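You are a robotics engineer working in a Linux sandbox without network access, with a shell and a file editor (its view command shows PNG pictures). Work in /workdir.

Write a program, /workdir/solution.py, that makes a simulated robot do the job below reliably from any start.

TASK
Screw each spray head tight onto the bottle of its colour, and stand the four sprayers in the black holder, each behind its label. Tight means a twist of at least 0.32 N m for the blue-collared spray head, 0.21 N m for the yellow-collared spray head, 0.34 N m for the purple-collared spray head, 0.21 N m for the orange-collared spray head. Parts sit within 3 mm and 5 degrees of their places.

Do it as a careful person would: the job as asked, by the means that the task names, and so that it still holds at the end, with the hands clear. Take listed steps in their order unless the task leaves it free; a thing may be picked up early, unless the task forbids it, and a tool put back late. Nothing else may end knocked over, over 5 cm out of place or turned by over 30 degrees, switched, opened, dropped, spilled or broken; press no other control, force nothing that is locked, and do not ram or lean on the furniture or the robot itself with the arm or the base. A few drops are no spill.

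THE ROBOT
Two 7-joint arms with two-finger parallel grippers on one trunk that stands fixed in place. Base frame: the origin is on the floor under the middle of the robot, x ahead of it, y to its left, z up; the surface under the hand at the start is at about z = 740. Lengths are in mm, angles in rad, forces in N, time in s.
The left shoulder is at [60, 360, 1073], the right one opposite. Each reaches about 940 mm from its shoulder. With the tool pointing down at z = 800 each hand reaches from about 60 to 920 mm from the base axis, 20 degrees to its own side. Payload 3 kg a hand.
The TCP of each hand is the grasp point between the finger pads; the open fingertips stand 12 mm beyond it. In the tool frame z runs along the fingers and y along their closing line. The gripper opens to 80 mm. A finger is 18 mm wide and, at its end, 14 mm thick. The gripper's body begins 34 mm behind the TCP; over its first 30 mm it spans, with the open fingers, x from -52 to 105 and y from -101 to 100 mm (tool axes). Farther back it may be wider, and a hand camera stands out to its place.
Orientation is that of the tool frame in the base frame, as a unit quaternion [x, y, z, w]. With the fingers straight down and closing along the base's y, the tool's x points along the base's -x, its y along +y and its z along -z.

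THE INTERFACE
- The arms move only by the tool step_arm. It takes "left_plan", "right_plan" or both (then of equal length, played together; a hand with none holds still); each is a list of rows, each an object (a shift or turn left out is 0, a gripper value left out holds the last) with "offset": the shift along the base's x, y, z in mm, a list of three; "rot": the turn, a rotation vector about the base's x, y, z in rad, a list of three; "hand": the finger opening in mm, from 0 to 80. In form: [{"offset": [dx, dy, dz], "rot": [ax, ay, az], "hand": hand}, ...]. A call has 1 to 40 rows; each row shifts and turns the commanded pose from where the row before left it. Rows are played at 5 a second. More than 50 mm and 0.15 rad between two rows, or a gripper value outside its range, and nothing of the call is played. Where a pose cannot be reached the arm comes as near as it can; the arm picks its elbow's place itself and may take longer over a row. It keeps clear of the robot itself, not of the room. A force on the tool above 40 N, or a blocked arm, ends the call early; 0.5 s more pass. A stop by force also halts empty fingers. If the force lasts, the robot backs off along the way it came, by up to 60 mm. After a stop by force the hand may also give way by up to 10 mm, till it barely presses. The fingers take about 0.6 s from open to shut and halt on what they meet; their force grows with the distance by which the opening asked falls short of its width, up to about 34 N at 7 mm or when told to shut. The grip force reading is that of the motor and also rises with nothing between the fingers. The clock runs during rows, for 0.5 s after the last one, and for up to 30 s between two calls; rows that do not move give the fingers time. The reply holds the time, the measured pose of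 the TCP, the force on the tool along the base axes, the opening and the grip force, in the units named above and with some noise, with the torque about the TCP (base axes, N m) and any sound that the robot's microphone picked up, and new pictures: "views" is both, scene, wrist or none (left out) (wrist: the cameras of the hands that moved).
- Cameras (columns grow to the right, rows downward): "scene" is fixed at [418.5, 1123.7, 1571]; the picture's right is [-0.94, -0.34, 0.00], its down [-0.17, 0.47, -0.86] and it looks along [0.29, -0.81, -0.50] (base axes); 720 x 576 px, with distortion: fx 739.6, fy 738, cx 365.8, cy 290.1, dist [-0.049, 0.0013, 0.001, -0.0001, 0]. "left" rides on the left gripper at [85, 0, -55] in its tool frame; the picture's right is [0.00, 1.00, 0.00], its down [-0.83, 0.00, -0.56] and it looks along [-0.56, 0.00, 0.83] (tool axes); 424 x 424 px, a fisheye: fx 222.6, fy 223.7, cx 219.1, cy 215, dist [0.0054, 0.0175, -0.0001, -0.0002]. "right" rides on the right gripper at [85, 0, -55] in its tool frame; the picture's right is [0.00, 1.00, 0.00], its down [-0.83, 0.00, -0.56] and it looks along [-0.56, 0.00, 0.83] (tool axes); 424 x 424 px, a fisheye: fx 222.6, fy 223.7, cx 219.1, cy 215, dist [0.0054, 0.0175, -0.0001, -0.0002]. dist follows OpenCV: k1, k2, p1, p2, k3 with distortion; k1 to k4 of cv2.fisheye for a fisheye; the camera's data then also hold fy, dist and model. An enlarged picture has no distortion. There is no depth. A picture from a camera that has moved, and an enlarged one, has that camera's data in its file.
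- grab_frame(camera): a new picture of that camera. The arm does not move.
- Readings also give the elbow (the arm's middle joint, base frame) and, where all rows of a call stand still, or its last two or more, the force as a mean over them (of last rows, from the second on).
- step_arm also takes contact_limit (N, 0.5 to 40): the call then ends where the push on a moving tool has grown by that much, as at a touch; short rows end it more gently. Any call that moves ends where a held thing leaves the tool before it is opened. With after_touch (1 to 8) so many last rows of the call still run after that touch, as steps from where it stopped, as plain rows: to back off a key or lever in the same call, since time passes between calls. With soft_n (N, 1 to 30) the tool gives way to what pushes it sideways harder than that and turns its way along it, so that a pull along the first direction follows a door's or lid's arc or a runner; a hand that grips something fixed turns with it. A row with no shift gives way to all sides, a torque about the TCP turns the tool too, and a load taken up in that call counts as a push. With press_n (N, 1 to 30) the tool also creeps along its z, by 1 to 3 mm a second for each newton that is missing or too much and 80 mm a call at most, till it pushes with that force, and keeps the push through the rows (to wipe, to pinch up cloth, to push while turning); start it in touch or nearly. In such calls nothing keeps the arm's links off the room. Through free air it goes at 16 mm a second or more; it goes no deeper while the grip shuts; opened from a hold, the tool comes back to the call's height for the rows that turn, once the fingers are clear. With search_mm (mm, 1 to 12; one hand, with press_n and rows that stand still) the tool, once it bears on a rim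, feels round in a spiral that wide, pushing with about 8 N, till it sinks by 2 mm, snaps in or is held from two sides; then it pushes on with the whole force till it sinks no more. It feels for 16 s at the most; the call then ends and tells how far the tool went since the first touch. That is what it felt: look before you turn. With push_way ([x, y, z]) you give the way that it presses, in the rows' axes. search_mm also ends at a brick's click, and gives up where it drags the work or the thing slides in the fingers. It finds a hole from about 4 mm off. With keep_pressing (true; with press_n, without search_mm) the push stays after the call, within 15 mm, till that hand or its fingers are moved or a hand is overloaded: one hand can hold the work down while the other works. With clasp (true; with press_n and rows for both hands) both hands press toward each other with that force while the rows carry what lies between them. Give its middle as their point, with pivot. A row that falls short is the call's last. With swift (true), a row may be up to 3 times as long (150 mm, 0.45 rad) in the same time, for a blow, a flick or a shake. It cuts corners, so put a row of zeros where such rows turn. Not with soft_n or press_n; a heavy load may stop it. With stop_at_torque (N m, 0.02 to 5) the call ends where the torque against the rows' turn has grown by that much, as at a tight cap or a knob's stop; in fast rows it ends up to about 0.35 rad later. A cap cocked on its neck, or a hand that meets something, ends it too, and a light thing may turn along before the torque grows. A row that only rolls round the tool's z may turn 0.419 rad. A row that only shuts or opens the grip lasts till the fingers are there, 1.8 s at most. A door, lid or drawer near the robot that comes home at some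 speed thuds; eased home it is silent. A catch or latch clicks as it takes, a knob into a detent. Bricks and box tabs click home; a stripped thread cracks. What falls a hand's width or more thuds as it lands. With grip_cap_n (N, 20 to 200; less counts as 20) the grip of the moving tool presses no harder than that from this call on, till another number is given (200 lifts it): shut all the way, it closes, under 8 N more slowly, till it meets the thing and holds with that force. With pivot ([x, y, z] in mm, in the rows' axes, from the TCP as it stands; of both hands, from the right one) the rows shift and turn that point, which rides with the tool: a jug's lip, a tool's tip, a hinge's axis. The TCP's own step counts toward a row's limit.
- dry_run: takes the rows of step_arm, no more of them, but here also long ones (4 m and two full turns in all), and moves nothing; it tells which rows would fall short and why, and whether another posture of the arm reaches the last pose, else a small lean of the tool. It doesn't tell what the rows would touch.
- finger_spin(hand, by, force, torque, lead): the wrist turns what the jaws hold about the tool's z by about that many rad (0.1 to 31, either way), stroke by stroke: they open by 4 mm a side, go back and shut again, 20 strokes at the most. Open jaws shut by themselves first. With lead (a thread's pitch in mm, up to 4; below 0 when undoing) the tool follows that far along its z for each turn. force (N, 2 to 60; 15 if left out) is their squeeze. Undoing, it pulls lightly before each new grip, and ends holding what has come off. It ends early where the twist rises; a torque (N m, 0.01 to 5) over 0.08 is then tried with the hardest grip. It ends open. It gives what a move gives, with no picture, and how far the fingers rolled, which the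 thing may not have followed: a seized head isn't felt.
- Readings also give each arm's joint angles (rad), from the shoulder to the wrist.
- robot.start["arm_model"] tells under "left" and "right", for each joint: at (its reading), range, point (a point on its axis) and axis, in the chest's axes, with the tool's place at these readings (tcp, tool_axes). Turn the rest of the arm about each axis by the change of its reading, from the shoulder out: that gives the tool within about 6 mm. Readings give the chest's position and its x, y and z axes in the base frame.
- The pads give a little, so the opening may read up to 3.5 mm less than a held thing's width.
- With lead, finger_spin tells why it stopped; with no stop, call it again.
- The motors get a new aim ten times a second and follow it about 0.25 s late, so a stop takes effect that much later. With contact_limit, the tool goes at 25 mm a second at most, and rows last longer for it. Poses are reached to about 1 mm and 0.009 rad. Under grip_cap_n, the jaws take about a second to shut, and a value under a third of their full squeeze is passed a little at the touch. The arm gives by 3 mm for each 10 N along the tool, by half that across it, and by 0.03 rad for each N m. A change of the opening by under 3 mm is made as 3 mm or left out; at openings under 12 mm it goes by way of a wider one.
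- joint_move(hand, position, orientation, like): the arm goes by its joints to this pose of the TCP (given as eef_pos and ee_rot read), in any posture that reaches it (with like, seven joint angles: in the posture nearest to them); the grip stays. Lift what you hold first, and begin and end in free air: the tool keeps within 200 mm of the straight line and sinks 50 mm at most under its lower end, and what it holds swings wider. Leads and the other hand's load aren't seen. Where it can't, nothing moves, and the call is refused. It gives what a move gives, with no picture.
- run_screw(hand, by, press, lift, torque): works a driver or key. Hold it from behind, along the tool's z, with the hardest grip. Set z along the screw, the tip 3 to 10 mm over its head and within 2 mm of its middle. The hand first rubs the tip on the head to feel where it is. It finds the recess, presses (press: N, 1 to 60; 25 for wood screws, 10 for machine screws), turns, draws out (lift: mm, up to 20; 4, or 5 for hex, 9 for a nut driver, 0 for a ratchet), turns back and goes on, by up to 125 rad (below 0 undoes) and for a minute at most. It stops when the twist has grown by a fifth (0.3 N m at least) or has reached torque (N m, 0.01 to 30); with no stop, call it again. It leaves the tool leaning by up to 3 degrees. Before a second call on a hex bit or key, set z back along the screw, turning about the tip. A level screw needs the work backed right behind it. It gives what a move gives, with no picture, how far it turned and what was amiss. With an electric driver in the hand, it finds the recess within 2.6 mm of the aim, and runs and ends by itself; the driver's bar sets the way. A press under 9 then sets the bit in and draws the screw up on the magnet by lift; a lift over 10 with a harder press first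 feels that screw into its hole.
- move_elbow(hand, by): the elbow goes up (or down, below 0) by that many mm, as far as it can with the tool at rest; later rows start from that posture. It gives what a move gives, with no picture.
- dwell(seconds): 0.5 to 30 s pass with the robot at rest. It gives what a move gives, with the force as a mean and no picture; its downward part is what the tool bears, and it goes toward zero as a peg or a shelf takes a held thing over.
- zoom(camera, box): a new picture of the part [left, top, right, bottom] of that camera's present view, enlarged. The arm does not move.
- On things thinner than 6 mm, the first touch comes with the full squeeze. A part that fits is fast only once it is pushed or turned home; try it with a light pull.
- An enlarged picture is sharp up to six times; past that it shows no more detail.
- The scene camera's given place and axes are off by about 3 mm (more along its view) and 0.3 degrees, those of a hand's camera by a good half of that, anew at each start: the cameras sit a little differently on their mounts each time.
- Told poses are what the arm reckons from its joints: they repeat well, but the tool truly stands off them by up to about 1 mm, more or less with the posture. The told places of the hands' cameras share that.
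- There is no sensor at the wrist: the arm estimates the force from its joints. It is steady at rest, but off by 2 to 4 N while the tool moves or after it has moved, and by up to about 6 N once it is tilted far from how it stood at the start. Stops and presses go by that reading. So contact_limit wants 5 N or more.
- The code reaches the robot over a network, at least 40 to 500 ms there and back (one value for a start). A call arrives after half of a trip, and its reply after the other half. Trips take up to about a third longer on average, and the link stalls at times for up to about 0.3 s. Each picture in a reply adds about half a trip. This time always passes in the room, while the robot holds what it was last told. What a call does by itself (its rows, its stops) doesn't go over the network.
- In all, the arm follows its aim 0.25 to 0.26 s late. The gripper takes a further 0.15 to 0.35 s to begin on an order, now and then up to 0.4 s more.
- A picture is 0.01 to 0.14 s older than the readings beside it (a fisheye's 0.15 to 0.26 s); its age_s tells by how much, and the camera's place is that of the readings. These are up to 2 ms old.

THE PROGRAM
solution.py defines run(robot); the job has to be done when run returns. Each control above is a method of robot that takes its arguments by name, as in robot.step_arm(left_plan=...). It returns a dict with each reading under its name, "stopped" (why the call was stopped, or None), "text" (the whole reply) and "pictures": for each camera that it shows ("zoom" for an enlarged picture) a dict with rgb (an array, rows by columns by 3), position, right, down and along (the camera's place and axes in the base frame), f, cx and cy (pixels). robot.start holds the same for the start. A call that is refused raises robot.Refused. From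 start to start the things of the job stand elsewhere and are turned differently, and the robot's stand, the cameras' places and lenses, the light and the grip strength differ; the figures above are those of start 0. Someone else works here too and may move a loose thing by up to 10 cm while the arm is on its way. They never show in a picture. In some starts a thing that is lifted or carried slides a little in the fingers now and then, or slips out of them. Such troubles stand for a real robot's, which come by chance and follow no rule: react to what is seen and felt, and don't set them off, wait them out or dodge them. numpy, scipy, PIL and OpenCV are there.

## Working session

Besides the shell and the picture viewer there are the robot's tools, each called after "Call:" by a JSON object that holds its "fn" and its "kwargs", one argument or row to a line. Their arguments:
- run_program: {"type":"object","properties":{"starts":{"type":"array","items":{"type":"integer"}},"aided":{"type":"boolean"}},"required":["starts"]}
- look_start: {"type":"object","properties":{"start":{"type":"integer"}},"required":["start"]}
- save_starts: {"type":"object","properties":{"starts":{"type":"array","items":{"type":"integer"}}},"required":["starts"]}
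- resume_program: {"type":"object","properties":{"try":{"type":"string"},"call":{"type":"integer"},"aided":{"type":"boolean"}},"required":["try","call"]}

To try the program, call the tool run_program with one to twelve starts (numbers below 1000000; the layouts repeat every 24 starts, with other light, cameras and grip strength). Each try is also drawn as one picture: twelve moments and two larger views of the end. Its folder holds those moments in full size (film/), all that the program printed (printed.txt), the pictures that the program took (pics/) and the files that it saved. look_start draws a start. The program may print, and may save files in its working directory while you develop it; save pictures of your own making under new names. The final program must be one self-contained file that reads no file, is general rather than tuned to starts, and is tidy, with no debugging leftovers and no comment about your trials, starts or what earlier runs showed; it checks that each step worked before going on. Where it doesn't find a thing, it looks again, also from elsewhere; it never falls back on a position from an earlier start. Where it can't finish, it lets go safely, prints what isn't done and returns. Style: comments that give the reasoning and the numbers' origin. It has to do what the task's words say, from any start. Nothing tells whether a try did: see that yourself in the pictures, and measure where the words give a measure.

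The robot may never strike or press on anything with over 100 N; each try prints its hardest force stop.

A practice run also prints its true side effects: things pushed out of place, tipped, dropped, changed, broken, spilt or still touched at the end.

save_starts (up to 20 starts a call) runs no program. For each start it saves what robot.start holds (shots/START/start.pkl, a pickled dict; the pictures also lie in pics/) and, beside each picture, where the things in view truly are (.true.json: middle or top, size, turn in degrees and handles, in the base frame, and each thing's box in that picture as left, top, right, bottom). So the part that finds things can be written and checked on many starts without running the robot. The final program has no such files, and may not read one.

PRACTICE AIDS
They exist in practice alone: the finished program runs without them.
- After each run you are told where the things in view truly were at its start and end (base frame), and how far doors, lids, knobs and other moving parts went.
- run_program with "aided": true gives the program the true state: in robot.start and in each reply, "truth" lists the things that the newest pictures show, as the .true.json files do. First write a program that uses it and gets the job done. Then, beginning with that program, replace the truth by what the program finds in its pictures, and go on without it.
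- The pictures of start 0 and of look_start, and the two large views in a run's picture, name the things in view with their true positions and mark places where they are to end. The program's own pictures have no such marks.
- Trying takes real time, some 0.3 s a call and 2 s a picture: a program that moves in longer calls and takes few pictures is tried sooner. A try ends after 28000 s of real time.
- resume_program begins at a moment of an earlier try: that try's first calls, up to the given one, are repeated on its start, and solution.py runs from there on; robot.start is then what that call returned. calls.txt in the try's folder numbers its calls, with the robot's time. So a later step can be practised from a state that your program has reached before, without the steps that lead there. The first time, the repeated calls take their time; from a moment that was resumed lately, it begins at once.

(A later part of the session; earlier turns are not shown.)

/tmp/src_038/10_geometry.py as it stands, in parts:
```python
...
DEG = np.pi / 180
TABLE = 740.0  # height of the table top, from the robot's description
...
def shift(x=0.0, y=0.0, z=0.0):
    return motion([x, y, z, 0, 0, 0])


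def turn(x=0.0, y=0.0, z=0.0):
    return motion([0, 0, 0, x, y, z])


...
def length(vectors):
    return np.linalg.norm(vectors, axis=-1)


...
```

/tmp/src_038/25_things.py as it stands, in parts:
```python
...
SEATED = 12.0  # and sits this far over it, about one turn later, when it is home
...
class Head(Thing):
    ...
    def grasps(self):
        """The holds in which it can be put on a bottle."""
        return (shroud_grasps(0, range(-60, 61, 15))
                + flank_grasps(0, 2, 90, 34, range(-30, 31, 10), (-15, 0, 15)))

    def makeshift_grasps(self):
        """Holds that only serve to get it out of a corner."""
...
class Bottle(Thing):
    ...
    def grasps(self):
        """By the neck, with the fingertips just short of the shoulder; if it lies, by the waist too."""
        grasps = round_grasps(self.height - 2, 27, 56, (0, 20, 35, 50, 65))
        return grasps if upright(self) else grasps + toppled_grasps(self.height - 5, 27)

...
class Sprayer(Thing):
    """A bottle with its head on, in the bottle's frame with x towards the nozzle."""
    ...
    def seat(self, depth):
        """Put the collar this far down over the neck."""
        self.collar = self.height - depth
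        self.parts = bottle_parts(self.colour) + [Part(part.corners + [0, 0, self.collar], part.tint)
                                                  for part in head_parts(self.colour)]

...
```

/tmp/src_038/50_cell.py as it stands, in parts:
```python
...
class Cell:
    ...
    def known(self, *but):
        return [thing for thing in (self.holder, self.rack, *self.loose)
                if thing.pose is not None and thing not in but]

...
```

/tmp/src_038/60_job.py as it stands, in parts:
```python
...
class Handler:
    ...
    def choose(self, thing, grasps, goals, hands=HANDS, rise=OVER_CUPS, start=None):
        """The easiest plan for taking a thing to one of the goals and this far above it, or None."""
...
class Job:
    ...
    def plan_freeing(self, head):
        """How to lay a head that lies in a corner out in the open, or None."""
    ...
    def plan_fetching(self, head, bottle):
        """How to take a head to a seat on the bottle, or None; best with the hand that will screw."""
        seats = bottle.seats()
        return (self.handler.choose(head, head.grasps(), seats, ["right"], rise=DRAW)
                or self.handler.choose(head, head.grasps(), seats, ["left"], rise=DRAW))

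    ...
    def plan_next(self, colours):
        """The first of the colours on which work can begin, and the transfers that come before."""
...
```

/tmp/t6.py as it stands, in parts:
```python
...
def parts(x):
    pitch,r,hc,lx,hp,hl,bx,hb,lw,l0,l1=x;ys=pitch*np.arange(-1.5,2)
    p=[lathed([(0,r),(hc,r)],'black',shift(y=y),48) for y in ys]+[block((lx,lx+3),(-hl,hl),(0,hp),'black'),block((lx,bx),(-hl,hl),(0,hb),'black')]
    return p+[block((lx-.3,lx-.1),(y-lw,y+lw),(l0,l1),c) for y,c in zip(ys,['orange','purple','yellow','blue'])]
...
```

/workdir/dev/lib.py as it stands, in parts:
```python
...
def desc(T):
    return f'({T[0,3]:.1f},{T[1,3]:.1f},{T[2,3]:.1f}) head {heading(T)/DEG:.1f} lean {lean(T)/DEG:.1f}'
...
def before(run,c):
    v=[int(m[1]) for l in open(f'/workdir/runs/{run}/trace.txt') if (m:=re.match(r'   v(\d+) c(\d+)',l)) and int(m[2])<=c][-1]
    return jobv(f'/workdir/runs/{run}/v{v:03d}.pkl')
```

```bash
cd /workdir && cat src/50_cell.py
```

```text
# ---------------------------------------------------------------------------------------------
# The robot's hands
# ---------------------------------------------------------------------------------------------

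MOST_ROWS = 40  # in one call
ROW_TURN = 0.145  # rad; a row may turn 0.15
TOUCH = 7.0  # N; the force reading wanders by up to 4 N while the tool moves


class Hands:
    """Moves and readings. A hand's load is the thing that it holds and the tool's pose on it."""

    def __init__(self, robot):
        self.robot, self.state = robot, robot.start
        self.arms = {hand: Kinematics(robot.start, hand) for hand in HANDS}
        self.loads = {}

    def pose(self, hand):
        pose = shift(*self.state[f"{hand}_eef_pos"])
        pose[:3, :3] = Rotation.from_quat(self.state[f"{hand}_ee_rot"]).as_matrix()
        return pose

    def opening(self, hand):
        return self.state[f"{hand}_grip_width"]

    def joints(self, hand):
        return np.array(self.state[f"{hand}_joint angles"])

    def body(self, hand):
        return Thing(hand, hand_parts(hand, round(self.opening(hand))), self.pose(hand))

    def arm(self, hand):
        return Thing(f"{hand}-arm", self.arms[hand].links(self.joints(hand)), np.eye(4))

    def load(self, hand):
        return self.loads[hand][0] if hand in self.loads else None

    def hand_on(self, thing):
        return next((hand for hand in HANDS if self.load(hand) is thing), None)

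    def attach(self, hand, thing):
        """From now on the thing, where it is believed to be, moves with the hand."""
        self.loads[hand] = thing, inverse(thing.pose) @ self.pose(hand)

    def holding_at(self, hand, pose):
        """The tool's pose that brings its load to this pose."""
        return pose @ self.loads[hand][1]

    def rows(self, hand, poses):
        poses = np.array([self.pose(hand), *poses])
        return [{"offset": twist[:3].tolist(), "rot": twist[3:].tolist()}
                for twist in difference(poses[:-1], poses[1:])]

    def play(self, hand, rows, **options):
        """Play rows; returns why they were stopped, or None."""
        for first in range(0, len(rows), MOST_ROWS):
            self.state = self.robot.step_arm(**{f"{hand}_plan": rows[first:first + MOST_ROWS]}, **options)
            if self.state["stopped"]:
                break
        for holder, (thing, hold) in list(self.loads.items()):
            thing.pose = self.pose(holder) @ inverse(hold)
            if self.opening(holder) < 1.0:  # even a tube keeps the jaws 2 mm apart
                del self.loads[holder]
                thing.pose = shift(z=-clearance(thing)) @ thing.pose  # the best guess till it is seen again
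                raise Trouble(f"the {thing.name} slipped out of the {holder} hand")
        return self.state["stopped"]

    def follow(self, hand, stretches, step, **options):
        """Go through the poses at step mm a row, pausing after each stretch to keep its corner."""
        poses = [self.pose(hand)]
        for stretch in stretches:
            for pose in stretch:
                poses += list(line(poses[-1], pose, step, min(ROW_TURN, step / Leg.LEVER)))
            poses += poses[-1:] * 2
        return self.play(hand, self.rows(hand, poses[1:]), **options)

    def move(self, hand, goal, step=20, within=1.5, **options):
        """Go straight to a pose, and make up for what the arm falls short."""
        if not self.arms[hand].reaches(goal):  # an arm that has been stretched out is hard to bend again
            raise Trouble(f"{place(goal).round()} is out of the {hand} hand's reach")
        for _ in range(3):
            miss = difference(self.pose(hand), goal)
            if length(miss[:3]) < within and length(miss[3:]) < within / 100:
                return
            stopped = self.follow(hand, [[goal]], step, **options)
            if stopped:
                raise Trouble(stopped)
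        if length(place(self.pose(hand)) - place(goal)) > 3 + within:
            raise Trouble(f"the {hand} hand does not get to its place")

    def lower(self, hand, depth):
        """Go down by depth at most, to the lightest touch that the arm feels; returns whether it came."""
        return bool(self.play(hand, [{"offset": [0, 0, -1.5]}] * int(depth / 1.5), contact_limit=5))

    def grip(self, hand, opening):
        """Work the jaws; the still rows cover the gripper's delay."""
        self.play(hand, [{"hand": float(opening)}, {}, {}])

    def unwind(self, hand):
        """Rows slowly wind an arm's first and third joints against each other; undo that in free air."""
        (joints,), (slack,) = self.arms[hand].solve(self.pose(hand))
        change = abs(joints - self.joints(hand))
        if slack > 0.1 and change[0] > 0.4 and change[6] < 2 and not self.load(hand):
            with suppress(self.robot.Refused):  # then it is done at the next chance
                self.state = self.robot.joint_move(hand=hand, position=self.state[f"{hand}_eef_pos"],
                                                   orientation=self.state[f"{hand}_ee_rot"],
                                                   like=joints.tolist())

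    def in_reach(self, hand, poses):
        """Whether the robot says that it can go through these poses."""
        poses = poses[::-(len(poses) // MOST_ROWS + 1)][::-1]
        try:
            reply = self.robot.dry_run(**{f"{hand}_plan": self.rows(hand, poses)})
        except self.robot.Refused:
            return False
        return "fall short" not in reply["text"]


# ---------------------------------------------------------------------------------------------
# The work cell: where things are, and getting about among them
# ---------------------------------------------------------------------------------------------

# Standard deviations (mm, rad) of what is known of a pose before a look.
FLAT = [30, 30, 0.3, 1e-3, 1e-3, 0.2]  # standing on a level surface
LYING = [20, 20, 0.3, 0.1, 0.1, 0.3]
LOOSE = [20, 20, 20, 0.3, 0.3, 0.3]
HANGING = [20, 20, 1, 0.03, 0.03, 0.3]
HELD = [4, 1, 4, 0.05, 0.15, 0.05]  # in the tool frame, where the pads fix y
MATCHED = 0.65  # a thing in its true pose matches nearly all of its outline, in a false one under half


def gaze(eye, target):
    """The tool's pose that puts its camera at eye, aimed at target, with the fingers below."""
    x, y, z = np.subtract(target, eye)
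    # The camera sits at (85, 0, -55) in the tool frame and is turned 34 degrees to the fingers.
    tilt = np.arctan2(np.hypot(x, y), -z) / DEG - 34
    return shift(*eye) @ turn(z=np.arctan2(y, x)) @ tilted(tilt) @ shift(-85, 0, 55)


class Cell:
    """What the robot believes about its surroundings, and the means to look and to move in them."""

    def __init__(self, robot):
        self.robot, self.hands = robot, Hands(robot)
        self.holder, self.rack = Thing("holder", holder_parts()), Thing("rack", rack_parts())
        self.room = Thing("room", room_parts())
        self.labels = None
        self.loose = []
        self.white = {camera: np.ones(3) for camera in (*HANDS, "scene")}
        self.corrections = {hand: np.zeros(3) for hand in HANDS}
        self.start_poses = {hand: self.hands.pose(hand) for hand in HANDS}

    def known(self, *but):
        return [thing for thing in (self.holder, self.rack, *self.loose)
                if thing.pose is not None and thing not in but]

    def in_sight(self):
        return self.known() + [*map(self.hands.body, HANDS), *map(self.hands.arm, HANDS)]

    def cup(self, colour):
        return self.holder.pose @ shift(y=CUP_YS[self.labels.index(colour)], z=CUP_FLOOR)

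    def mouths(self):
        return [thing.mouth() for thing in self.known() if isinstance(thing, Bottle)]

    def righting(self, thing):
        """The poses by which a head that is cocked in a ring or a neck comes upright; else none."""
        if isinstance(thing, Head) and lean(thing.pose) > 5 * DEG:
            rings = [apply(self.rack.pose, (x, 0, RING_FLOOR)) for x in RING_XS if self.rack in self.known()]
            for hole in filter(thing.threads, self.mouths() + rings):
                eased = thing.pose @ shift(z=8)
                height = length(place(eased) - hole)
                return [eased, shift(*hole) @ shift(z=height) @ turn(z=heading(thing.pose))]
        return []

    # Pictures

    def view(self, camera, picture):
        if camera == "scene":  # its 3 mm and 0.3 degrees come to 8 mm at the table
            return View(picture, self.white[camera], camera, camera, 8.0)
        tool = self.hands.pose(camera)
        return View(picture, self.white[camera], camera, (camera, *np.round(place(tool))), 0.8,
                    tool[:3, :3] @ self.corrections[camera])

    def overview(self, cameras=(*HANDS, "scene")):
        return [self.view(camera, self.robot.grab_frame(camera=camera)["pictures"][camera])
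                for camera in cameras]

    def close_ups(self, cameras, point, radius):
        """Enlarged views of a ball, from those of the cameras that have it in their picture."""
        views = []
        for camera in cameras:
            # A hand's camera sees the point now as it saw this other one at the start.
            lens = View(self.robot.start["pictures"][camera], 1, camera, camera, 0)
            seen = point if camera == "scene" else apply(
                self.start_poses[camera] @ inverse(self.hands.pose(camera)), point)
            pixel = lens.project(seen)[0]
            if lens.contains(pixel, 15):
                # Enlarging by more than six times shows no more detail.
                half = np.clip(radius * lens.focal[0] / length(seen - lens.eye), lens.size[0] / 12, 140)
                pixel = np.clip(pixel, half, lens.size - half)
                box = [int(edge) for edge in (*pixel - half, *pixel + half)]
                views.append(self.view(camera, self.robot.zoom(camera=camera, box=box)["pictures"]["zoom"]))
        return views

    def balance(self):
        """Take the white of each camera from the bench, the palest thing in front of the robot."""
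        spots = [(x, y, TABLE) for x in range(480, 860, 10) for y in range(-260, 100, 10)]
        for view in self.overview():
            pixels = view.project(spots)
            colours = sample(view.rgb, pixels[view.contains(pixels)][None])[0]
            pale = colours.min(1) >= np.percentile(colours.min(1), 60)
            self.white[view.camera] = self.white[view.camera] * np.median(colours[pale], 0)

    def calibrate(self, hand):
        """Find how the camera sits on its mount from where it sees the open fingers' pads."""
        tool = self.hands.pose(hand)
        pads = Thing("pads", PAD_PARTS, tool)
        views = [view for y in (-45, 45) for view in self.close_ups([hand], apply(tool, (0, y, 3)), 24)]
        for view in views:
            view.doubt = 1e-3
        if fit({pads: (tool, [5, 5, 5, 1e-4, 1e-4, 1e-4])}, views, [], 5)[pads] < MATCHED:
            return False
        self.corrections[hand] = self.corrections[hand] - place(inverse(tool) @ pads.pose)
        return True

    # Finding things

    def doubt(self, thing):
        """Settle a thing on what bears it; returns what is known of its pose before a look."""
        if self.hands.hand_on(thing):
            return self.hands.pose(self.hands.hand_on(thing)), HELD
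        if thing is self.holder:
            return thing.pose, [30, 30, 0.3, 1e-3, 1e-3, 0.01]
        x, y, z = place(thing.pose)
        if isinstance(thing, Head):
            in_bottle = any(map(thing.threads, self.mouths()))
            if upright(thing) and abs(z - TABLE - RING_FLOOR) < 10 and not in_bottle:
                thing.pose = shift(x, y, TABLE + RING_FLOOR) @ turn(z=heading(thing.pose))
                return thing.pose, HANGING
        else:
            outside = (abs(apply(inverse(self.holder.pose), (x, y, z))[:2]) - (50, 200)).max()
            # From above, a bottle that leans or stands on its head looks much like one on its foot;
            # but only the holder could prop it up like that.
            level = lean(thing.pose) < 7 * DEG and z < TABLE + 15
            if level or outside > 45 and abs(lean(thing.pose) - 90 * DEG) > 45 * DEG:
                thing.pose = shift(x, y, TABLE + (outside < 0) * CUP_FLOOR) @ turn(z=heading(thing.pose))
                return thing.pose, FLAT
        # What lies rests on the table or on the rack's foot, which fixes its distance from a camera.
        points, ground = apply(thing.pose, thing.skin()), TABLE
        if self.rack.pose is not None:
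            over_foot = (abs(apply(inverse(self.rack.pose), points)) < RACK_FOOT - 2)[:, :2].all(1)
            ground += RACK_FOOT[2] * over_foot
        afloat = (points[:, 2] - ground).min()
        if abs(afloat) < 12 and lean(thing.pose) > 70 * DEG:
            thing.pose = shift(z=-afloat) @ thing.pose
            return shift(*thing.ball()[0]), LYING
        return thing.pose, LOOSE

    def match(self, things, views, reach=10.0):
        """Fit things to the views; returns the worst share of matched outline among them."""
        doubts = {thing: self.doubt(thing) for thing in things}
        return min(fit(doubts, views, self.in_sight(), reach).values()) if views else 0.0

    def best_match(self, thing, guesses, views):
        """Leave the thing in the best pose that the guesses lead to; returns how well it matches."""
        best = (0.0, None)
        for guess in guesses:
            thing.pose = guess
            fit({thing: (guess, LOOSE)}, views, self.in_sight(), 20)
            share = self.match([thing], views)
            if share > best[0] and clearance(thing) > -12:  # nothing can be sunk in the table
                best = share, thing.pose
            if best[0] > 0.93:  # no other guess could do much better
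                break
        share, thing.pose = best
        return share

    def confirm(self, thing, views):
        """Whether a thing still is where it was; its pose, known from close by, is kept if so."""
        pose = thing.pose
        middle, radius = thing.ball()
        for closer in (False, True):
            views = self.close_ups((*HANDS, "scene"), middle, radius + 20) if closer else views
            if self.match([thing], views, 8) > MATCHED:
                if length(thing.ball()[0] - middle) < 4:
                    thing.pose = pose
                return True
            thing.pose = pose
        return False

    def find(self, thing, views):
        """Search the bench and its borders for a thing; its pose is None if it does not show."""
        low, high = apply(self.holder.pose, BENCH + [(-40, -110, 0), (-22, 90, 0)])[:, :2]
        guesses = search(thing, thing.rests, views, self.known(thing), low, high)
        # A bottle is big enough to be sure of from afar; anything less clear gets a closer look.
        if not isinstance(thing, Head) and self.best_match(thing, guesses, views) > 0.85:
            return True
        tried = []
        for guess in guesses:
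            thing.pose = guess
            middle, radius = thing.ball()
            if any(length(middle - other) < 40 for other in tried):
                continue
            tried.append(middle)
            close = self.close_ups((*HANDS, "scene"), middle, radius + 45)
            corners = np.clip(middle[:2] + [[-radius - 70], [radius + 70]], low, high)
            nearby = search(thing, thing.rests + [None], close, self.known(thing), *corners) if close else []
            # The scene camera alone could take something of the same tint farther off for the thing.
            if self.best_match(thing, nearby, close) > MATCHED and any(
                    len(outline(thing, thing.colour, view, self.in_sight())[0]) > 10
                    for view in close if view.camera in HANDS):
                return True
        thing.pose = None
        return False

    def find_holder(self, views):
        self.holder.pose = search_holder(views)
        fit({self.holder: (self.holder.pose, FLAT)}, views, self.in_sight(), 20)
        self.labels = read_labels(self.holder.pose, views)
        self.holder.parts = holder_parts(self.labels or ())
        self.room.pose = self.holder.pose = self.holder.pose if self.labels else None

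    def rack_poses(self, heads):
        """The poses of the rack in which these heads hang in its rings."""
        spots = np.array(sorted((place(head.pose) for head in heads), key=lambda spot: spot[0]))
        along = spots[-1] - spots[0] if len(spots) > 1 else self.holder.pose[:3, 0]
        rings = np.round(length(spots - spots[0]) / RING_PITCH)
        middle = shift(*spots.mean(0)[:2], TABLE) @ turn(z=np.arctan2(along[1], along[0]))
        return [middle @ shift(-RING_XS[0] - RING_PITCH * (first + rings.mean()))
                for first in range(max(1, len(RING_XS) - int(rings[-1])))]

    def find_rack(self):
        """The white rack hardly shows on the white bench, but the heads that hang in it do."""
        heads = [thing for thing in self.known() if isinstance(thing, Head) and upright(thing)]
        if not heads:
            return
        options = self.rack_poses(heads)
        views = self.close_ups((*HANDS, "scene"), place(np.mean(options, 0)) + (0, 0, 90), 180)
        # With an end ring empty, the edges tell which end that is.
        best = np.argmax([edge_strength(Thing("rack", self.rack.parts, pose), views, self.in_sight())
                          for pose in options])
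        self.rack.pose = options[best]
        # Once the rings are known to hide half of each collar, the heads come out better.
        self.match(heads, views)
        self.rack.pose = min(self.rack_poses(heads), key=lambda pose: length(place(pose - options[best])))

    # Getting about

    def obstacles(self, *but, hand=None):
        """All that is known, but for some things; with hand given, the other hand as well."""
        things = self.known(*but) + ([self.room] if self.room.pose is not None else [])
        return Obstacles(things + ([self.hands.body(OTHER[hand])] if hand else []))

    def routes(self, hand, start, roll, goal, clouds, obstacles, keep_low=False):
        """Ways from start, where the wrist has this roll, to goal that the whole arm can go."""
        legs = [Leg(self.hands.arms[hand], roll, start, goal, long_way, clouds, obstacles)
                for long_way in (False, True)]
        legs = [leg for leg in legs if leg.turnable()]
        return itertools.chain(*[leg.ways(keep_low) for leg in legs],
                               *[leg.wriggle(margin) for margin in (6, 4, 3) for leg in legs])

    def travel(self, hand, goal):
        """Take a hand and its load to a pose, clear of everything."""
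        hands, load = self.hands, self.hands.load(hand)
        start = hands.pose(hand)
        if apart(start, goal) < 5:
            return
        clouds = [hand_skin(hand, round(hands.opening(hand)))]
        if load:
            clouds.append(apply(inverse(start) @ load.pose, load.skin()))
        keep_low = isinstance(load, (Bottle, Sprayer)) and upright(load)
        for stretches, margin in self.routes(hand, start, hands.joints(hand)[6], goal, clouds,
                                             self.obstacles(load, hand=hand), keep_low):
            if hands.in_reach(hand, sum(stretches, [])):
                # The arm lags behind its aim, so the tighter the way, the slower it goes.
                stopped = hands.follow(hand, stretches, min(2 * margin, 30 if load else 45))
                if stopped:
                    raise Trouble(stopped)
                hands.move(hand, goal, within=3)
                return
        raise NoWay(f"the {hand} hand finds no way to {place(goal).round()}")

    def watch(self, hand, eye, target):
        """Take a hand's camera to eye, high over the things, and aim it at target."""
        self.travel(hand, gaze(eye, target))
        self.hands.unwind(hand)

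    def stand_by(self, hand, *spots):
        """Park a hand on its own side of where the other will work, watching that place."""
        spots = np.array(spots)
        target = np.r_[spots.mean(0)[:2], TABLE + 120]
        side = OUTWARD[hand]
        # 380 mm leave room for both wrists; and a hand stays on its own side of the robot.
        busy = np.r_[spots[:, 1], place(self.hands.pose(OTHER[hand]))[1]]
        y = side * max((side * busy).max() + 380, 150)
        self.watch(hand, (min(target[0], 500), y, TABLE + 430), target)
```

```bash
cd /workdir && cat src/20_shapes.py; ls runs/038_start128/pics | tail -8
```

```text
# ---------------------------------------------------------------------------------------------
# Shapes. Everything is made of convex parts, which serve both for matching outlines in the
# pictures and for keeping clear. Sizes are in mm, measured in enlarged pictures of the things.
# ---------------------------------------------------------------------------------------------

class Part:
    """A convex piece. Its tint is the colour by which it is recognised, if any."""

    def __init__(self, corners, tint=None):
        corners = np.asarray(corners, float)
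        hull = ConvexHull(corners)
        self.tint = tint
        self.corners = corners[hull.vertices]
        self.triangles = corners[hull.simplices]
        self.planes = np.unique(hull.equations.round(4), axis=0)
        self.low, self.high = corners.min(0), corners.max(0)

    def distance(self, points):
        """Signed distance of points; beyond an edge it comes out short, which is the safe side."""
        return (points @ self.planes[:, :3].T + self.planes[:, 3]).max(1)

    def entry(self, eye, points):
        """Where the rays from eye through points enter the part: 1 at the point, inf if never."""
        height = self.planes[:, :3] @ eye + self.planes[:, 3]
        rate = (points - eye) @ self.planes[:, :3].T + 1e-9
        share = -height / rate
        first = np.where(rate < 0, share, 0).max(1)
        last = np.where(rate > 0, share, np.inf).min(1)
        return np.where(first < last, first, np.inf)

    @lru_cache(maxsize=None)
    def skin(self, spacing):
        """Points all over the surface, about this far apart."""
        points = []
        for a, b, c in self.triangles:
            count = int(2 * length(np.array([a - b, b - c, c - a])).max() / spacing) + 1
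            u, v = np.mgrid[:count + 1, :count + 1].reshape(2, -1, 1) / count
            points.append((a + u * (b - a) + v * (c - a))[(u + v).ravel() <= 1])
        points = np.vstack([self.corners] + points)
        return points[np.unique(np.round(points / spacing), axis=0, return_index=True)[1]]


def block(xs, ys, zs, tint=None):
    return Part(list(itertools.product(xs, ys, zs)), tint)


def slab(outline, width, tint=None):
    """A part with this (x, z) outline, centred on y = 0."""
    return Part([(x, side * width / 2, z) for x, z in outline for side in (-1, 1)], tint)


def lathed(profile, tint=None, pose=np.eye(4), sides=32):
    """A round part with this (z, radius) profile."""
    angles = np.arange(sides) * 2 * np.pi / sides
    widen = 1 + (np.pi / sides) ** 2 / 6  # gives the polygon the mean width of the circle
    rings = [(widen * r * np.cos(a), widen * r * np.sin(a), z) for z, r in profile for a in angles]
    return Part(apply(pose, rings), tint)


class Thing:
    """Convex parts that move together. The pose is None while the thing has not been found."""

    def __init__(self, name, parts, pose=None):
        self.name, self.parts, self.pose = name, list(parts), pose

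    def bounds(self):
        return (np.min([part.low for part in self.parts], 0),
                np.max([part.high for part in self.parts], 0))

    def skin(self, spacing=4):
        return np.vstack([part.skin(spacing) for part in self.parts])

    def ball(self):
        """The middle and the radius of a ball round the tinted parts."""
        corners = np.vstack([part.corners for part in self.parts if part.tint])
        middle = (corners.min(0) + corners.max(0)) / 2
        return apply(self.pose, middle), length(corners - middle).max()


TUBE = [(0, 0, 0), (0.8, 0, -65), (5, 0, -117)]


def head_parts(colour):
    """Origin in the middle of the collar's lower edge, z up its axis, x towards the nozzle.

    Collar, nozzle and trigger (in three pieces) have the colour; top, neck, pump and tube do not.
    """
    parts = [
        lathed([(0, 16.2), (0.8, 17), (14.2, 17), (15, 16.2)], colour),
        lathed([(47.4, 7.7), (60.6, 7), (64.5, 4.3)], colour, shift(z=50) @ turn(y=90 * DEG), 16),
        slab([(33.5, 41.5), (45.7, 41.5), (48.3, 24.5), (34.3, 17.7)], 10.5, colour),
        slab([(48.3, 24.5), (34.3, 17.7), (46.8, 5.5), (54.3, 5.5)], 10.5, colour),
        slab([(46.8, 5.5), (54.3, 5.5), (61, -10.7), (57.2, -12.1)], 10.5, colour),
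        slab([(-30, 44), (-31, 48.3), (-15, 57.3), (17, 61), (46.5, 57.5), (46.5, 42)], 14.4),
        lathed([(15, 13.5), (18.5, 13.5), (38, 7)], sides=12),
        slab([(-9, 25), (8, 25), (33, 29), (33, 42), (-14, 44)], 10),
    ]
    square = np.array([(1.8, 0, 0), (0, 1.8, 0), (-1.8, 0, 0), (0, -1.8, 0)])
    return parts + [Part(np.vstack([square + a, square + b])) for a, b in zip(TUBE, TUBE[1:])]


SMOOTH = [(0, 32), (2, 37), (6, 40), (15, 41), (25, 40.8), (40, 39.6), (60, 36.7), (80, 32.5),
          (95, 28.6), (110, 23.7), (120, 18.6), (126.4, 13.3), (142.5, 13.3)]
FLUTED = [(0, 28), (3, 33), (8, 36.2), (20, 38.9), (40, 39.4), (60, 38), (80, 33.9), (100, 27.1),
          (115, 19.1), (123.8, 13.3), (139.5, 13.3)]
PROFILES = {"yellow": SMOOTH, "orange": SMOOTH, "blue": FLUTED, "purple": FLUTED}


def bottle_parts(colour):
    """Origin in the middle of the foot."""
    return [lathed(PROFILES[colour][:-1], colour), lathed(PROFILES[colour][-2:], colour)]


CUP_PITCH = 100.0
CUP_YS = CUP_PITCH * np.arange(-1.5, 2)
CUP_FLOOR = 4.0
LABEL_X = -55.2


def holder_parts(labels=()):
    """Origin on the table between the middle cups, y along the row, labels towards -x."""
    parts = [lathed([(0, 47.8), (30, 47.8)], "black", shift(y=y), 48) for y in CUP_YS]
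    parts.append(block((LABEL_X, LABEL_X + 3), (-200, 200), (0, 34), "black"))
    parts.append(block((LABEL_X, 49.8), (-200, 200), (0, CUP_FLOOR), "black"))
    for y, colour in zip(CUP_YS, labels):
        parts.append(block((LABEL_X - 0.3, LABEL_X - 0.1), (y - 40, y + 40), (6.5, 30.5), colour))
    return parts


RING_PITCH = 70.0
RING_XS = RING_PITCH * np.arange(-1.5, 2)
RING_FLOOR = 127.0
RACK_FOOT = np.array([140, 30, 5])  # half its length, half its width, and its height


def rack_parts():
    """Origin on the table under the middle of the beam, x along it."""
    parts = [block(*zip(RACK_FOOT * (-1, -1, 0), RACK_FOOT)), block((-138, 138), (-8, 8), (120, 126))]
    parts += [block((x - 3, x + 3), (-8, 8), (0, 126)) for x in (-135, 135)]
    return parts + [lathed([(121, 21), (137, 21)], pose=shift(x), sides=16) for x in RING_XS]


# The bench top in the holder's frame, as its two corners. A wall rises from its far edge.
BENCH = np.array([(-300, -365, 0), (228, 335, 0)])


def room_parts():
    """The table tops, the wall, and what stands on the tables either side, in the holder's frame."""
    (_, right, _), (far, left, _) = BENCH
    return [block((-700, far), (-1500, 1500), (-100, 0)),
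            block((far - 5, far + 200), (-1500, 1500), (-100, 1500)),
            block((-700, far), (left + 40, 1500), (0, 90)),
            block((-700, far), (-1500, right - 150), (0, 260)),
            block((40, far), (-1500, right - 10), (0, 30))]


@lru_cache(maxsize=None)
def hand_parts(hand, opening):
    """A hand in its tool frame; the two are mirror images of each other."""
    def wedge(*corners):
        return Part([(side * x, OUTWARD[hand] * y, z) for x, y, z in corners for side in (-1, 1)])

    parts = [
        wedge((18, -102, -34), (18, 102, -34), (18, -102, -108), (24, 98, -100), (24, 88, -108)),  # palm
        block((-53, -18), (-17, 17), (-81, -44)),  # box on its back
        slab([(74, -62), (98, -47), (113, -68), (90, -83)], 27),  # camera
        slab([(28, -87), (30, -99), (86, -78), (80, -68)], 12),  # its stalk
        lathed([(-295, 44), (-108, 44), (-91, 32)], sides=16),  # wrist
        wedge((34, 25, -108), (34, 25, -152), (33, 91, -110), (33, 91, -135)),  # bump on it
        wedge((7, -40, -108), (7, -40, -126), (7, -104, -108), (7, -98, -126)),  # plug
    ]
    for side in (-1, 1):
        face = opening / 2
        parts.append(block((-9, 9), (side * face, side * (face + 14)), (-7, 12)))
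        parts.append(wedge(*[(10.5, side * (face + y), z)
                             for y, z in ((3, -7), (14, -5), (26, -20), (26, -35), (10, -35))]))
    return parts


# The black pads of the open fingers, on which the hand's camera is calibrated.
PAD_PARTS = [Part([(side_x * x, side_y * y, z) for side_x in (-1, 1) for y in (40.2, 49.2)
                   for x, z in ((9.2, -5), (9.2, 9.2), (6.7, 11.7))], "black") for side_y in (-1, 1)]
693_scene.json
693_scene.png
698_left.json
698_left.png
699_right.json
699_right.png
700_scene.json
700_scene.png
```

```bash
cd /workdir && tail -30 runs/038_start128/calls.txt | cut -c1-200; cat runs/038_start128/pics/699_right.json; grep -n "slip\|leaves\|left the" runs/038_start128/calls.txt | head
```

```text
627 1256.4 s dry_run
628 1259.3 s step_arm
629 1259.7 s grab_frame
630 1260.2 s grab_frame
631 1260.8 s grab_frame
632 1262.2 s dry_run
633 1266.9 s step_arm
634 1267.3 s dry_run
635 1271.2 s step_arm
636 1271.6 s grab_frame
637 1272.2 s grab_frame
638 1272.8 s grab_frame
639 1277.8 s dry_run
640 1281.7 s step_arm
641 1282.1 s dry_run
642 1286.8 s step_arm
643 1287.2 s grab_frame
644 1287.8 s grab_frame
645 1288.3 s grab_frame
646 1289.7 s dry_run
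647 1292.6 s step_arm
648 1293.1 s dry_run
649 1296.0 s step_arm
650 1296.4 s grab_frame
651 1296.9 s grab_frame
652 1297.6 s grab_frame
653 1302.6 s dry_run
654 1305.6 s step_arm
655 1306.1 s dry_run
656 1309.0 s step_arm
{"position": [389.7, -218.4, 1120.6], "right": [-0.3964, 0.9181, -0.0005], "down": [0.6953, 0.3006, 0.6527], "along": [0.5994, 0.2584, -0.7576], "f": 222.6, "cx": 219.1, "cy": 215.0, "fy": 223.7, "dist": [0.0054, 0.0175, -0.0001, -0.0002], "model": "fisheye", "age_s": 0.231}
```

```bash
cd /workdir && cat src/40_planning.py
```

```text
# ---------------------------------------------------------------------------------------------
# Reaching and keeping clear
# ---------------------------------------------------------------------------------------------

FOREARM_RADIUS = 55.0  # mm, as it shows in the scene camera's pictures
AMPLE = 40.0  # gaps beyond this many mm are not worked out


class Kinematics:
    """One arm, from the robot's own model of it. Works on whole stacks of poses at once."""

    def __init__(self, start, hand):
        model = start["arm_model"][hand]
        chest, self.tool = np.eye(4), np.eye(4)
        chest[:3] = np.c_[np.transpose(start["chest axes"]), start["chest position"]]
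        self.tool[:3] = np.c_[np.transpose(model["tool_axes"]), model["tcp"]]
        self.tool = chest @ self.tool
        self.points = apply(chest, model["point"])
        self.axes = np.array(model["axis"]) @ chest[:3, :3].T
        self.at = np.array(model["at"])
        self.low, self.high = np.array(model["range"]).T
        self.low[3] = 0.55  # the elbow's offset makes the arm straight at 0.47 rad already
        self.bulge = -75 * OUTWARD[hand]  # the forearm curves round the inner side of the wrist's hinge

    def forward(self, joints):
        """The tool's poses, and a point on each joint's axis and its direction."""
        pose = np.tile(np.eye(4), (len(joints), 1, 1))
        points, axes = np.empty((2, len(joints), 7, 3))
        for i, (point, axis) in enumerate(zip(self.points, self.axes)):
            points[:, i], axes[:, i] = pose[:, :3, :3] @ point + place(pose), pose[:, :3, :3] @ axis
            swing = Rotation.from_rotvec(np.outer(joints[:, i] - self.at[i], axis)).as_matrix()
            pose[:, :3, :3] = pose[:, :3, :3] @ swing
            pose[:, :3, 3] = points[:, i] - pose[:, :3, :3] @ point
        return pose @ self.tool, points, axes

    def solve(self, poses):
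        """Elbow-up joint angles, and their slack (rad) to the nearest limit; -1 if out of reach."""
        poses = np.reshape(poses, (-1, 4, 4))
        joints = np.tile([0, 0.2, 0, 1.9, 0, 1.0, 0], (len(poses), 1))
        wrist = place(poses) - 200 * poses[:, :3, 2] - self.points[0]
        joints[:, 0] = np.arctan2(wrist[:, 1], wrist[:, 0])
        rest = Rotation.from_matrix((inverse(self.forward(joints)[0]) @ poses)[:, :3, :3]).as_quat()
        joints[:, 6] = 2 * np.arctan2(rest[:, 2], rest[:, 3])
        scale = np.array([1 / 300] * 3 + [1] * 3)  # 300 mm weigh as much as one radian
        for step in range(30):
            now, points, axes = self.forward(joints)
            error = difference(now, poses) * scale
            transposed = np.concatenate([np.cross(axes, place(now)[:, None] - points), axes], 2) * scale
            jacobian = np.swapaxes(transposed, 1, 2)
            # The spare joint is spent on staying away from the limits, with the elbow up.
            wish = 0.4 * (np.exp(3 * (self.low - joints)) - np.exp(3 * (joints - self.high)))
            wish[:, 2] -= 0.1 * joints[:, 2]
            wish[:, 6] = 0
            wish = wish[..., None] * (step < 24)
            change = (wish + transposed @ np.linalg.solve(jacobian @ transposed + 2e-3 * np.eye(6),
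                                                          error[..., None] - jacobian @ wish))[..., 0]
            joints += change / np.maximum(1, abs(change).max(1, keepdims=True) / 0.4)
            joints[:, :6] = np.clip(joints, self.low, self.high)[:, :6]
        middle = (self.low[6] + self.high[6]) / 2
        joints[:, 6] = middle + wrap(joints[:, 6] - middle)
        slack = np.minimum(joints - self.low, self.high - joints).min(1)
        return joints, np.where(length(error) < 0.01, slack, -1.0)

    def reaches(self, pose):
        return self.solve(pose)[1][0] > -1

    def forearm(self, joints):
        """The middles of balls of FOREARM_RADIUS that cover the forearm and the wrist's hinge."""
        _, points, axes = self.forward(np.atleast_2d(joints))
        elbow, wrist = points[:, 3], points[:, 4]
        return np.vstack([wrist + share * (elbow - wrist) + side * (1 - share) * self.bulge * axes[:, 5]
                          for share in np.linspace(0, 1, 8) for side in (0, 0.5, 1)])

    def links(self, joints):
        """Upper arm, forearm and wrist as parts in the base frame."""
        _, (points,), (axes,) = self.forward(np.atleast_2d(joints))
        points[5] += self.bulge * axes[5]
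        profile = [(np.sin(latitude), np.cos(latitude)) for latitude in (-1.2, -0.4, 0.4, 1.2)]
        ball = FOREARM_RADIUS * lathed(profile, sides=8).corners
        # The arm is a third thicker at the shoulder and the elbow than at the wrist.
        return [Part(np.vstack([points[i] + (1.35 if i < 4 else 1.1) * ball for i in ends]))
                for ends in ((1, 2, 3), (3, 4, 5), (4, 6))]


class Obstacles:
    """Things as they stand now, ready for measuring gaps."""

    def __init__(self, things):
        self.entries = []
        for thing in things:
            corners = apply(thing.pose, list(itertools.product(*zip(*thing.bounds()))))
            self.entries.append((corners.min(0), corners.max(0), inverse(thing.pose), thing.parts))

    def gap(self, points, radius=0.0):
        """The least gap between the things and balls round these points."""
        nearest = AMPLE + radius
        if not len(points):
            return AMPLE
        columns = np.ascontiguousarray(points.T)
        least, most = columns.min(1), columns.max(1)
        for low, high, back, parts in self.entries:
            reach = max(nearest, 0)
            if (least > high + reach).any() or (most < low - reach).any():
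                continue
            local = back[:3, :3] @ within(columns, low - reach, high + reach) + back[:3, 3:]
            for part in parts if local.size else ():
                near = within(local, part.low - max(nearest, 0), part.high + max(nearest, 0))
                if near.size:
                    nearest = min(nearest, part.distance(near.T).min())
        return nearest - radius


def within(columns, low, high):
    return columns[:, ((columns > low[:, None]) & (columns < high[:, None])).all(0)]


@lru_cache(maxsize=None)
def hand_skin(hand, opening):
    return Thing(hand, hand_parts(hand, opening)).skin(5)


class Leg:
    """The ways from one pose of a hand to another, turning one way round.

    roll is the last joint's angle at the start; clouds are the skins of the hand and of its load,
    if any, in the tool frame. A state is the place of the load (or else of the tool), how much of
    the turn is done, and a further turn for wriggling out of a corner. All are in mm: turns count
    by how far they swing a point LEVER mm out.
    """

    LEVER = 150.0

    def __init__(self, arm, roll, start, goal, long_way, clouds, obstacles):
        self.arm, self.roll, self.start, self.clouds, self.obstacles = arm, roll, start, clouds, obstacles
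        self.pivot = clouds[1].mean(0) if clouds[1:] else np.zeros(3)
        quaternion = Rotation.from_rotvec(difference(start, goal)[3:]).as_quat()
        self.yaw = wrap(2 * np.arctan2(quaternion[2], quaternion[3]))
        self.tilt = difference(start, turn(z=-self.yaw) @ goal)[3:]
        self.yaw -= long_way * np.copysign(2 * np.pi, self.yaw)
        self.swing = self.LEVER * (abs(self.yaw) + length(self.tilt)) + 1e-6
        self.ends = np.array([[*apply(start, self.pivot), 0, 0, 0, 0],
                              [*apply(goal, self.pivot), self.swing, 0, 0, 0]])
        self.end_gaps = np.array([self.gaps(end) for end in self.ends])
        self.forward = np.r_[goal[:3, 2], np.zeros(4)]
        self.forearm_gap = obstacles.gap(arm.forearm(arm.solve([start, goal])[0]), FOREARM_RADIUS)

    def pose(self, state):
        share = state[3] / self.swing
        extra, yaw, tilt = motion([[0, 0, 0, *state[4:] / self.LEVER], [0, 0, 0, 0, 0, share * self.yaw],
                                   [0, 0, 0, *share * self.tilt]])
        pose = extra @ yaw @ tilt @ self.start
        pose[:3, 3] = state[:3] - pose[:3, :3] @ self.pivot
        return pose

    def gaps(self, state):
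        pose = self.pose(state)
        return np.array([self.obstacles.gap(apply(pose, cloud)) for cloud in self.clouds])

    def advance(self, state, target, margin):
        """The farthest free state on the straight way from state to target."""
        step = 3.0
        while length(target - state) > 1e-6:
            ahead = state + min(1, step / length(target - state)) * (target - state)
            gaps = self.gaps(ahead)
            # The ends are as tight as they are; the full margin is asked for only away from them.
            away = np.maximum(length(self.ends - ahead) - 10, 0)[:, None]
            if (gaps < np.minimum(margin, (self.end_gaps - 1 + 0.15 * away).min(0))).any():
                return state
            state, step = ahead, max(3, 0.7 * gaps.min())
        return target

    def free(self, states, margin):
        return all(self.advance(a, b, margin) is b for a, b in zip(states, states[1:]))

    def overrun(self, joints):
        """How far the wrist, rolling on from where it is, is past its stops in each of these postures."""
        rolls = np.unwrap([self.roll, *joints[:, 6]])[1:]
        return np.maximum(self.arm.low[6] - rolls, rolls - self.arm.high[6]).clip(0)

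    def postures(self, states):
        return self.arm.solve(sum(self.stretches(states), [self.start]))

    def turnable(self):
        return self.overrun(self.postures(self.ends)[0])[-1] < 0.2

    def workable(self, states, margin):
        """Whether the arm can go through the states, with its forearm clear.

        The forearm gets a wider margin than the hand, as the robot picks the elbow's place itself.
        """
        joints, slack = self.postures(states)
        overrun = self.overrun(joints)
        return ((slack[1:] > -1).all() and overrun.max() < overrun[0] + 0.1
                and self.obstacles.gap(self.arm.forearm(joints[1:]), FOREARM_RADIUS)
                > min(3 * margin - 5, self.forearm_gap - 3))

    def over(self, first, rise, run_in=0):
        """From a state up, across at rise over the higher end, down, and fingers first to the goal."""
        last = self.ends[1] - run_in * self.forward
        raised = np.array([first, last])
        raised[:, 2] = raised[:, 2].max() + rise
        return [first, raised[0], raised[1], last, self.ends[1]]

    def detour(self, opening, finishes, spread, margin, rounds):
        """Go on from the opening states in random strides until one of finishes(state) is free.

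        Returns all states of that way, or None.
        """
        paths, visits, cells = [opening], [0], set()
        for _ in range(rounds):
            # Each cell is entered once, and the least tried goes next: that drives the search outward.
            index = np.argmin(visits + 3 * RANDOM.random(len(visits)))
            visits[index] += 1
            stride = spread * RANDOM.normal(size=7) * (RANDOM.random(7) < 0.6)
            path = paths[index] + [self.advance(paths[index][-1], paths[index][-1] + stride, margin)]
            cell = tuple(np.round(path[-1] / [10, 10, 10, 80, 40, 40, 50]))
            if cell in cells or path[-1] is path[-2] or not self.workable(path, margin):
                continue
            cells.add(cell)
            paths.append(path)
            visits.append(0)
            for finish in finishes(path[-1]):
                if self.free(finish, margin) and self.workable(path + finish, margin):
                    short = opening[:-1] + self.shortened(path[len(opening) - 1:], margin)
                    return (short if self.workable(short + finish, margin) else path) + finish
        return None

    def shortened(self, states, margin):
        if len(states) < 3:
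            return states
        jump = next(i for i in range(len(states) - 1, 0, -1)
                    if i == 1 or self.free([states[0], states[i]], margin))
        return states[:1] + self.shortened(states[jump:], margin)

    def stretches(self, states):
        """For each straight stretch, poses along it that are near enough to be joined by lines."""
        return [[self.pose(state) for state in np.linspace(a, b, int(length(b - a) / 40) + 2)[1:]]
                for a, b in zip(states, states[1:]) if length(b - a) > 0.01]

    def ways(self, keep_low):
        """Free ways, each as its stretches and its margin in mm, the roomiest first."""
        start, goal = self.ends
        # A bottle that is let slip from low down stays on its foot.
        for rise in (0, 35) if keep_low else ():
            states = _, first, last, _, _ = self.over(start, rise)
            if self.free([start, first], 4) and self.free([last, goal], 4):
                if not (self.free([first, last], 10) and self.workable(states, 10)):
                    states = self.detour([start, first], lambda state, last=last: [[state, last]],
                                         [70, 70, 0, 50, 0, 0, 0], 10, 100)
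                if states:
                    yield self.stretches(states + [goal]), 10
        for margin in (25, 12, 4):
            for states in (self.over(start, 0), [start, goal], *self.high_ways(start),
                           *[self.over(start, 0, run_in) for run_in in (40, 80, 120)]):
                if self.free(states, margin) and self.workable(states, margin):
                    yield self.stretches(states), margin

    def high_ways(self, first):
        return [self.over(first, rise) for rise in (50, 120, 220)]

    def wriggle(self, margin):
        """A way out of a corner, if one is found; for when no plain way is free."""
        start = self.ends[0]
        if self.free(self.high_ways(start)[0][2:], margin):  # or else it is the goal that is hemmed in
            states = self.detour([start], self.high_ways, [25, 25, 20, 25, 15, 15, 50], margin, 600)
            if states:
                yield self.stretches(states), margin
```

```bash
cd /workdir && cat > /tmp/c128.py <<'EOF'
exec(open('/workdir/dev/lib.py').read())
def state128():
    d,V,T,j=before('039_start128',184)
    c=j.cell
    j.sprayers['yellow'].tight=True
    j.bottles['purple'].pose=shift(534,50,TABLE)
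    x=np.array([0.485,-0.875,0]);z=np.array([-0.875,-0.485,0.04]);z/=length(z);y=np.cross(z,x);x=np.cross(y,z)
    P=np.eye(4);P[:3,:3]=np.c_[x,y,z];P[:3,3]=np.array([786.5,61.5,776])-P[:3,:3]@[16.7,0,-28]
    j.heads['purple'].pose=P
    return j
def with_orange(j):
    c=j.cell;s=j.sprayers['orange']=Sprayer('orange',shift(544,208,TABLE)@turn(z=291*DEG));s.seat(SEATED);s.tight=True
    c.loose=[s]+[t for t in c.loose if not t.name.startswith('orange')]
if __name__=='__main__':
    j=state128();h=j.heads['purple'];b=j.heads['blue']
    for t in j.cell.known(): print(t.name,desc(t.pose))
    for k in range(2):
        for h in (j.heads['purple'],j.heads['blue']):
            t=time.time()
            print(h.name,'in place',bool(j.handler.choose(h,h.grasps(),[h.pose])),'makeshift in place',bool(j.handler.choose(h,h.makeshift_grasps(),[h.pose])),'fetch',bool(j.plan_fetching(h,j.bottles['purple'])),'free',bool(j.plan_freeing(h)),time.time()-t)
        if k==0: with_orange(j)
EOF
python3 /tmp/c128.py; ls runs/038_start128/pics | awk -F_ '$1>215 && $1<275' | grep png | tr '\n' ' '
```

```text
holder (768.6,112.7,739.5) head 0.3 lean 0.1
rack (708.1,-202.4,740.0) head 0.4 lean 0.0
yellow sprayer (768.4,162.9,743.8) head 0.7 lean 0.0
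blue bottle (712.2,385.1,739.9) head -76.1 lean 0.0
purple bottle (534.0,50.0,740.0) head 0.0 lean 0.0
orange bottle (579.0,323.6,739.9) head 153.8 lean 0.0
blue head (822.7,-153.6,759.3) head 37.8 lean 100.9
purple head (753.9,62.5,777.1) head -61.0 lean 87.7
orange head (743.0,-202.2,867.1) head 89.4 lean 0.3
purple head in place False makeshift in place True fetch False free False 3.570960521697998
blue head in place False makeshift in place False fetch False free False 1.684767484664917
purple head in place False makeshift in place True fetch False free False 2.2452173233032227
blue head in place False makeshift in place False fetch False free False 1.6054868698120117
216_zoom.png 217_zoom.png 220_zoom.png 221_zoom.png 224_zoom.png 225_zoom.png 243_zoom.png 244_zoom.png 250_left.png 251_right.png 252_scene.png 259_zoom.png 268_zoom.png 273_zoom.png 
```

```bash
cd /workdir && cat > /tmp/c128b.py <<'EOF'
__name__='x'
exec(open('/tmp/c128.py').read())
j=state128()
for k in range(2):
    t=time.time()
    try:
        col,tr=j.plan_next(['purple','blue']);print(col,[(a.name,p.hand,desc(p.goal)) for a,p in tr],time.time()-t)
    except Trouble as e: print(e,time.time()-t)
    if k==0: with_orange(j)
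class Cup(Part):
    def distance(self, points):
        return np.maximum(super().distance(points), 44 - length((points - (self.low + self.high) / 2)[:, :2]))
j=state128()
j.cell.holder.parts[:4]=[Cup(p.corners,p.tint) for p in j.cell.holder.parts[:4]]
for k in range(2):
    for h in (j.heads['purple'],j.heads['blue']):
        t=time.time()
        print(h.name,'in place',bool(j.handler.choose(h,h.grasps(),[h.pose])),'makeshift in place',bool(j.handler.choose(h,h.makeshift_grasps(),[h.pose])),'fetch',bool(j.plan_fetching(h,j.bottles['purple'])),'free',bool(j.plan_freeing(h)),time.time()-t)
    if k==0: with_orange(j)
EOF
python3 /tmp/c128b.py
```

```text
purple [('yellow sprayer', 'left', '(887.3,393.3,740.0) head 30.0 lean 0.0'), ('purple bottle', 'right', '(534.0,21.6,740.0) head 0.0 lean 0.0')] 133.6866478919983
none of the remaining things is found and within reach 62.18589234352112
purple head in place False makeshift in place True fetch False free False 2.915004014968872
blue head in place False makeshift in place False fetch False free False 1.6243009567260742
purple head in place False makeshift in place True fetch False free False 2.8950607776641846
blue head in place False makeshift in place False fetch False free False 1.572718858718872
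```

```bash
cd /workdir && ls runs/038_start128/pics | awk -F_ '$1>=268 && $1<330' | grep png | tr '\n' ' '; python3 - <<'EOF'
import cv2,glob,numpy as np
fs=[f for f in sorted(glob.glob('/workdir/runs/038_start128/pics/*.png')) if 273<=int(f.split('/')[-1][:3])<330][:12]
ims=[]
for f in fs:
    im=cv2.resize(cv2.imread(f),(400,400));cv2.putText(im,f.split('/')[-1],(5,20),0,.6,(0,0,255),2);ims.append(im)
while len(ims)%4: ims.append(0*ims[0])
cv2.imwrite('/tmp/m.png',np.vstack([np.hstack(ims[i:i+4]) for i in range(0,len(ims),4)]))
EOF
```

```text
268_zoom.png 273_zoom.png 280_zoom.png 281_zoom.png 297_left.png 298_right.png 299_scene.png 300_zoom.png 301_zoom.png 302_zoom.png 303_zoom.png 304_zoom.png 305_zoom.png 311_zoom.png 318_zoom.png 324_zoom.png 
```

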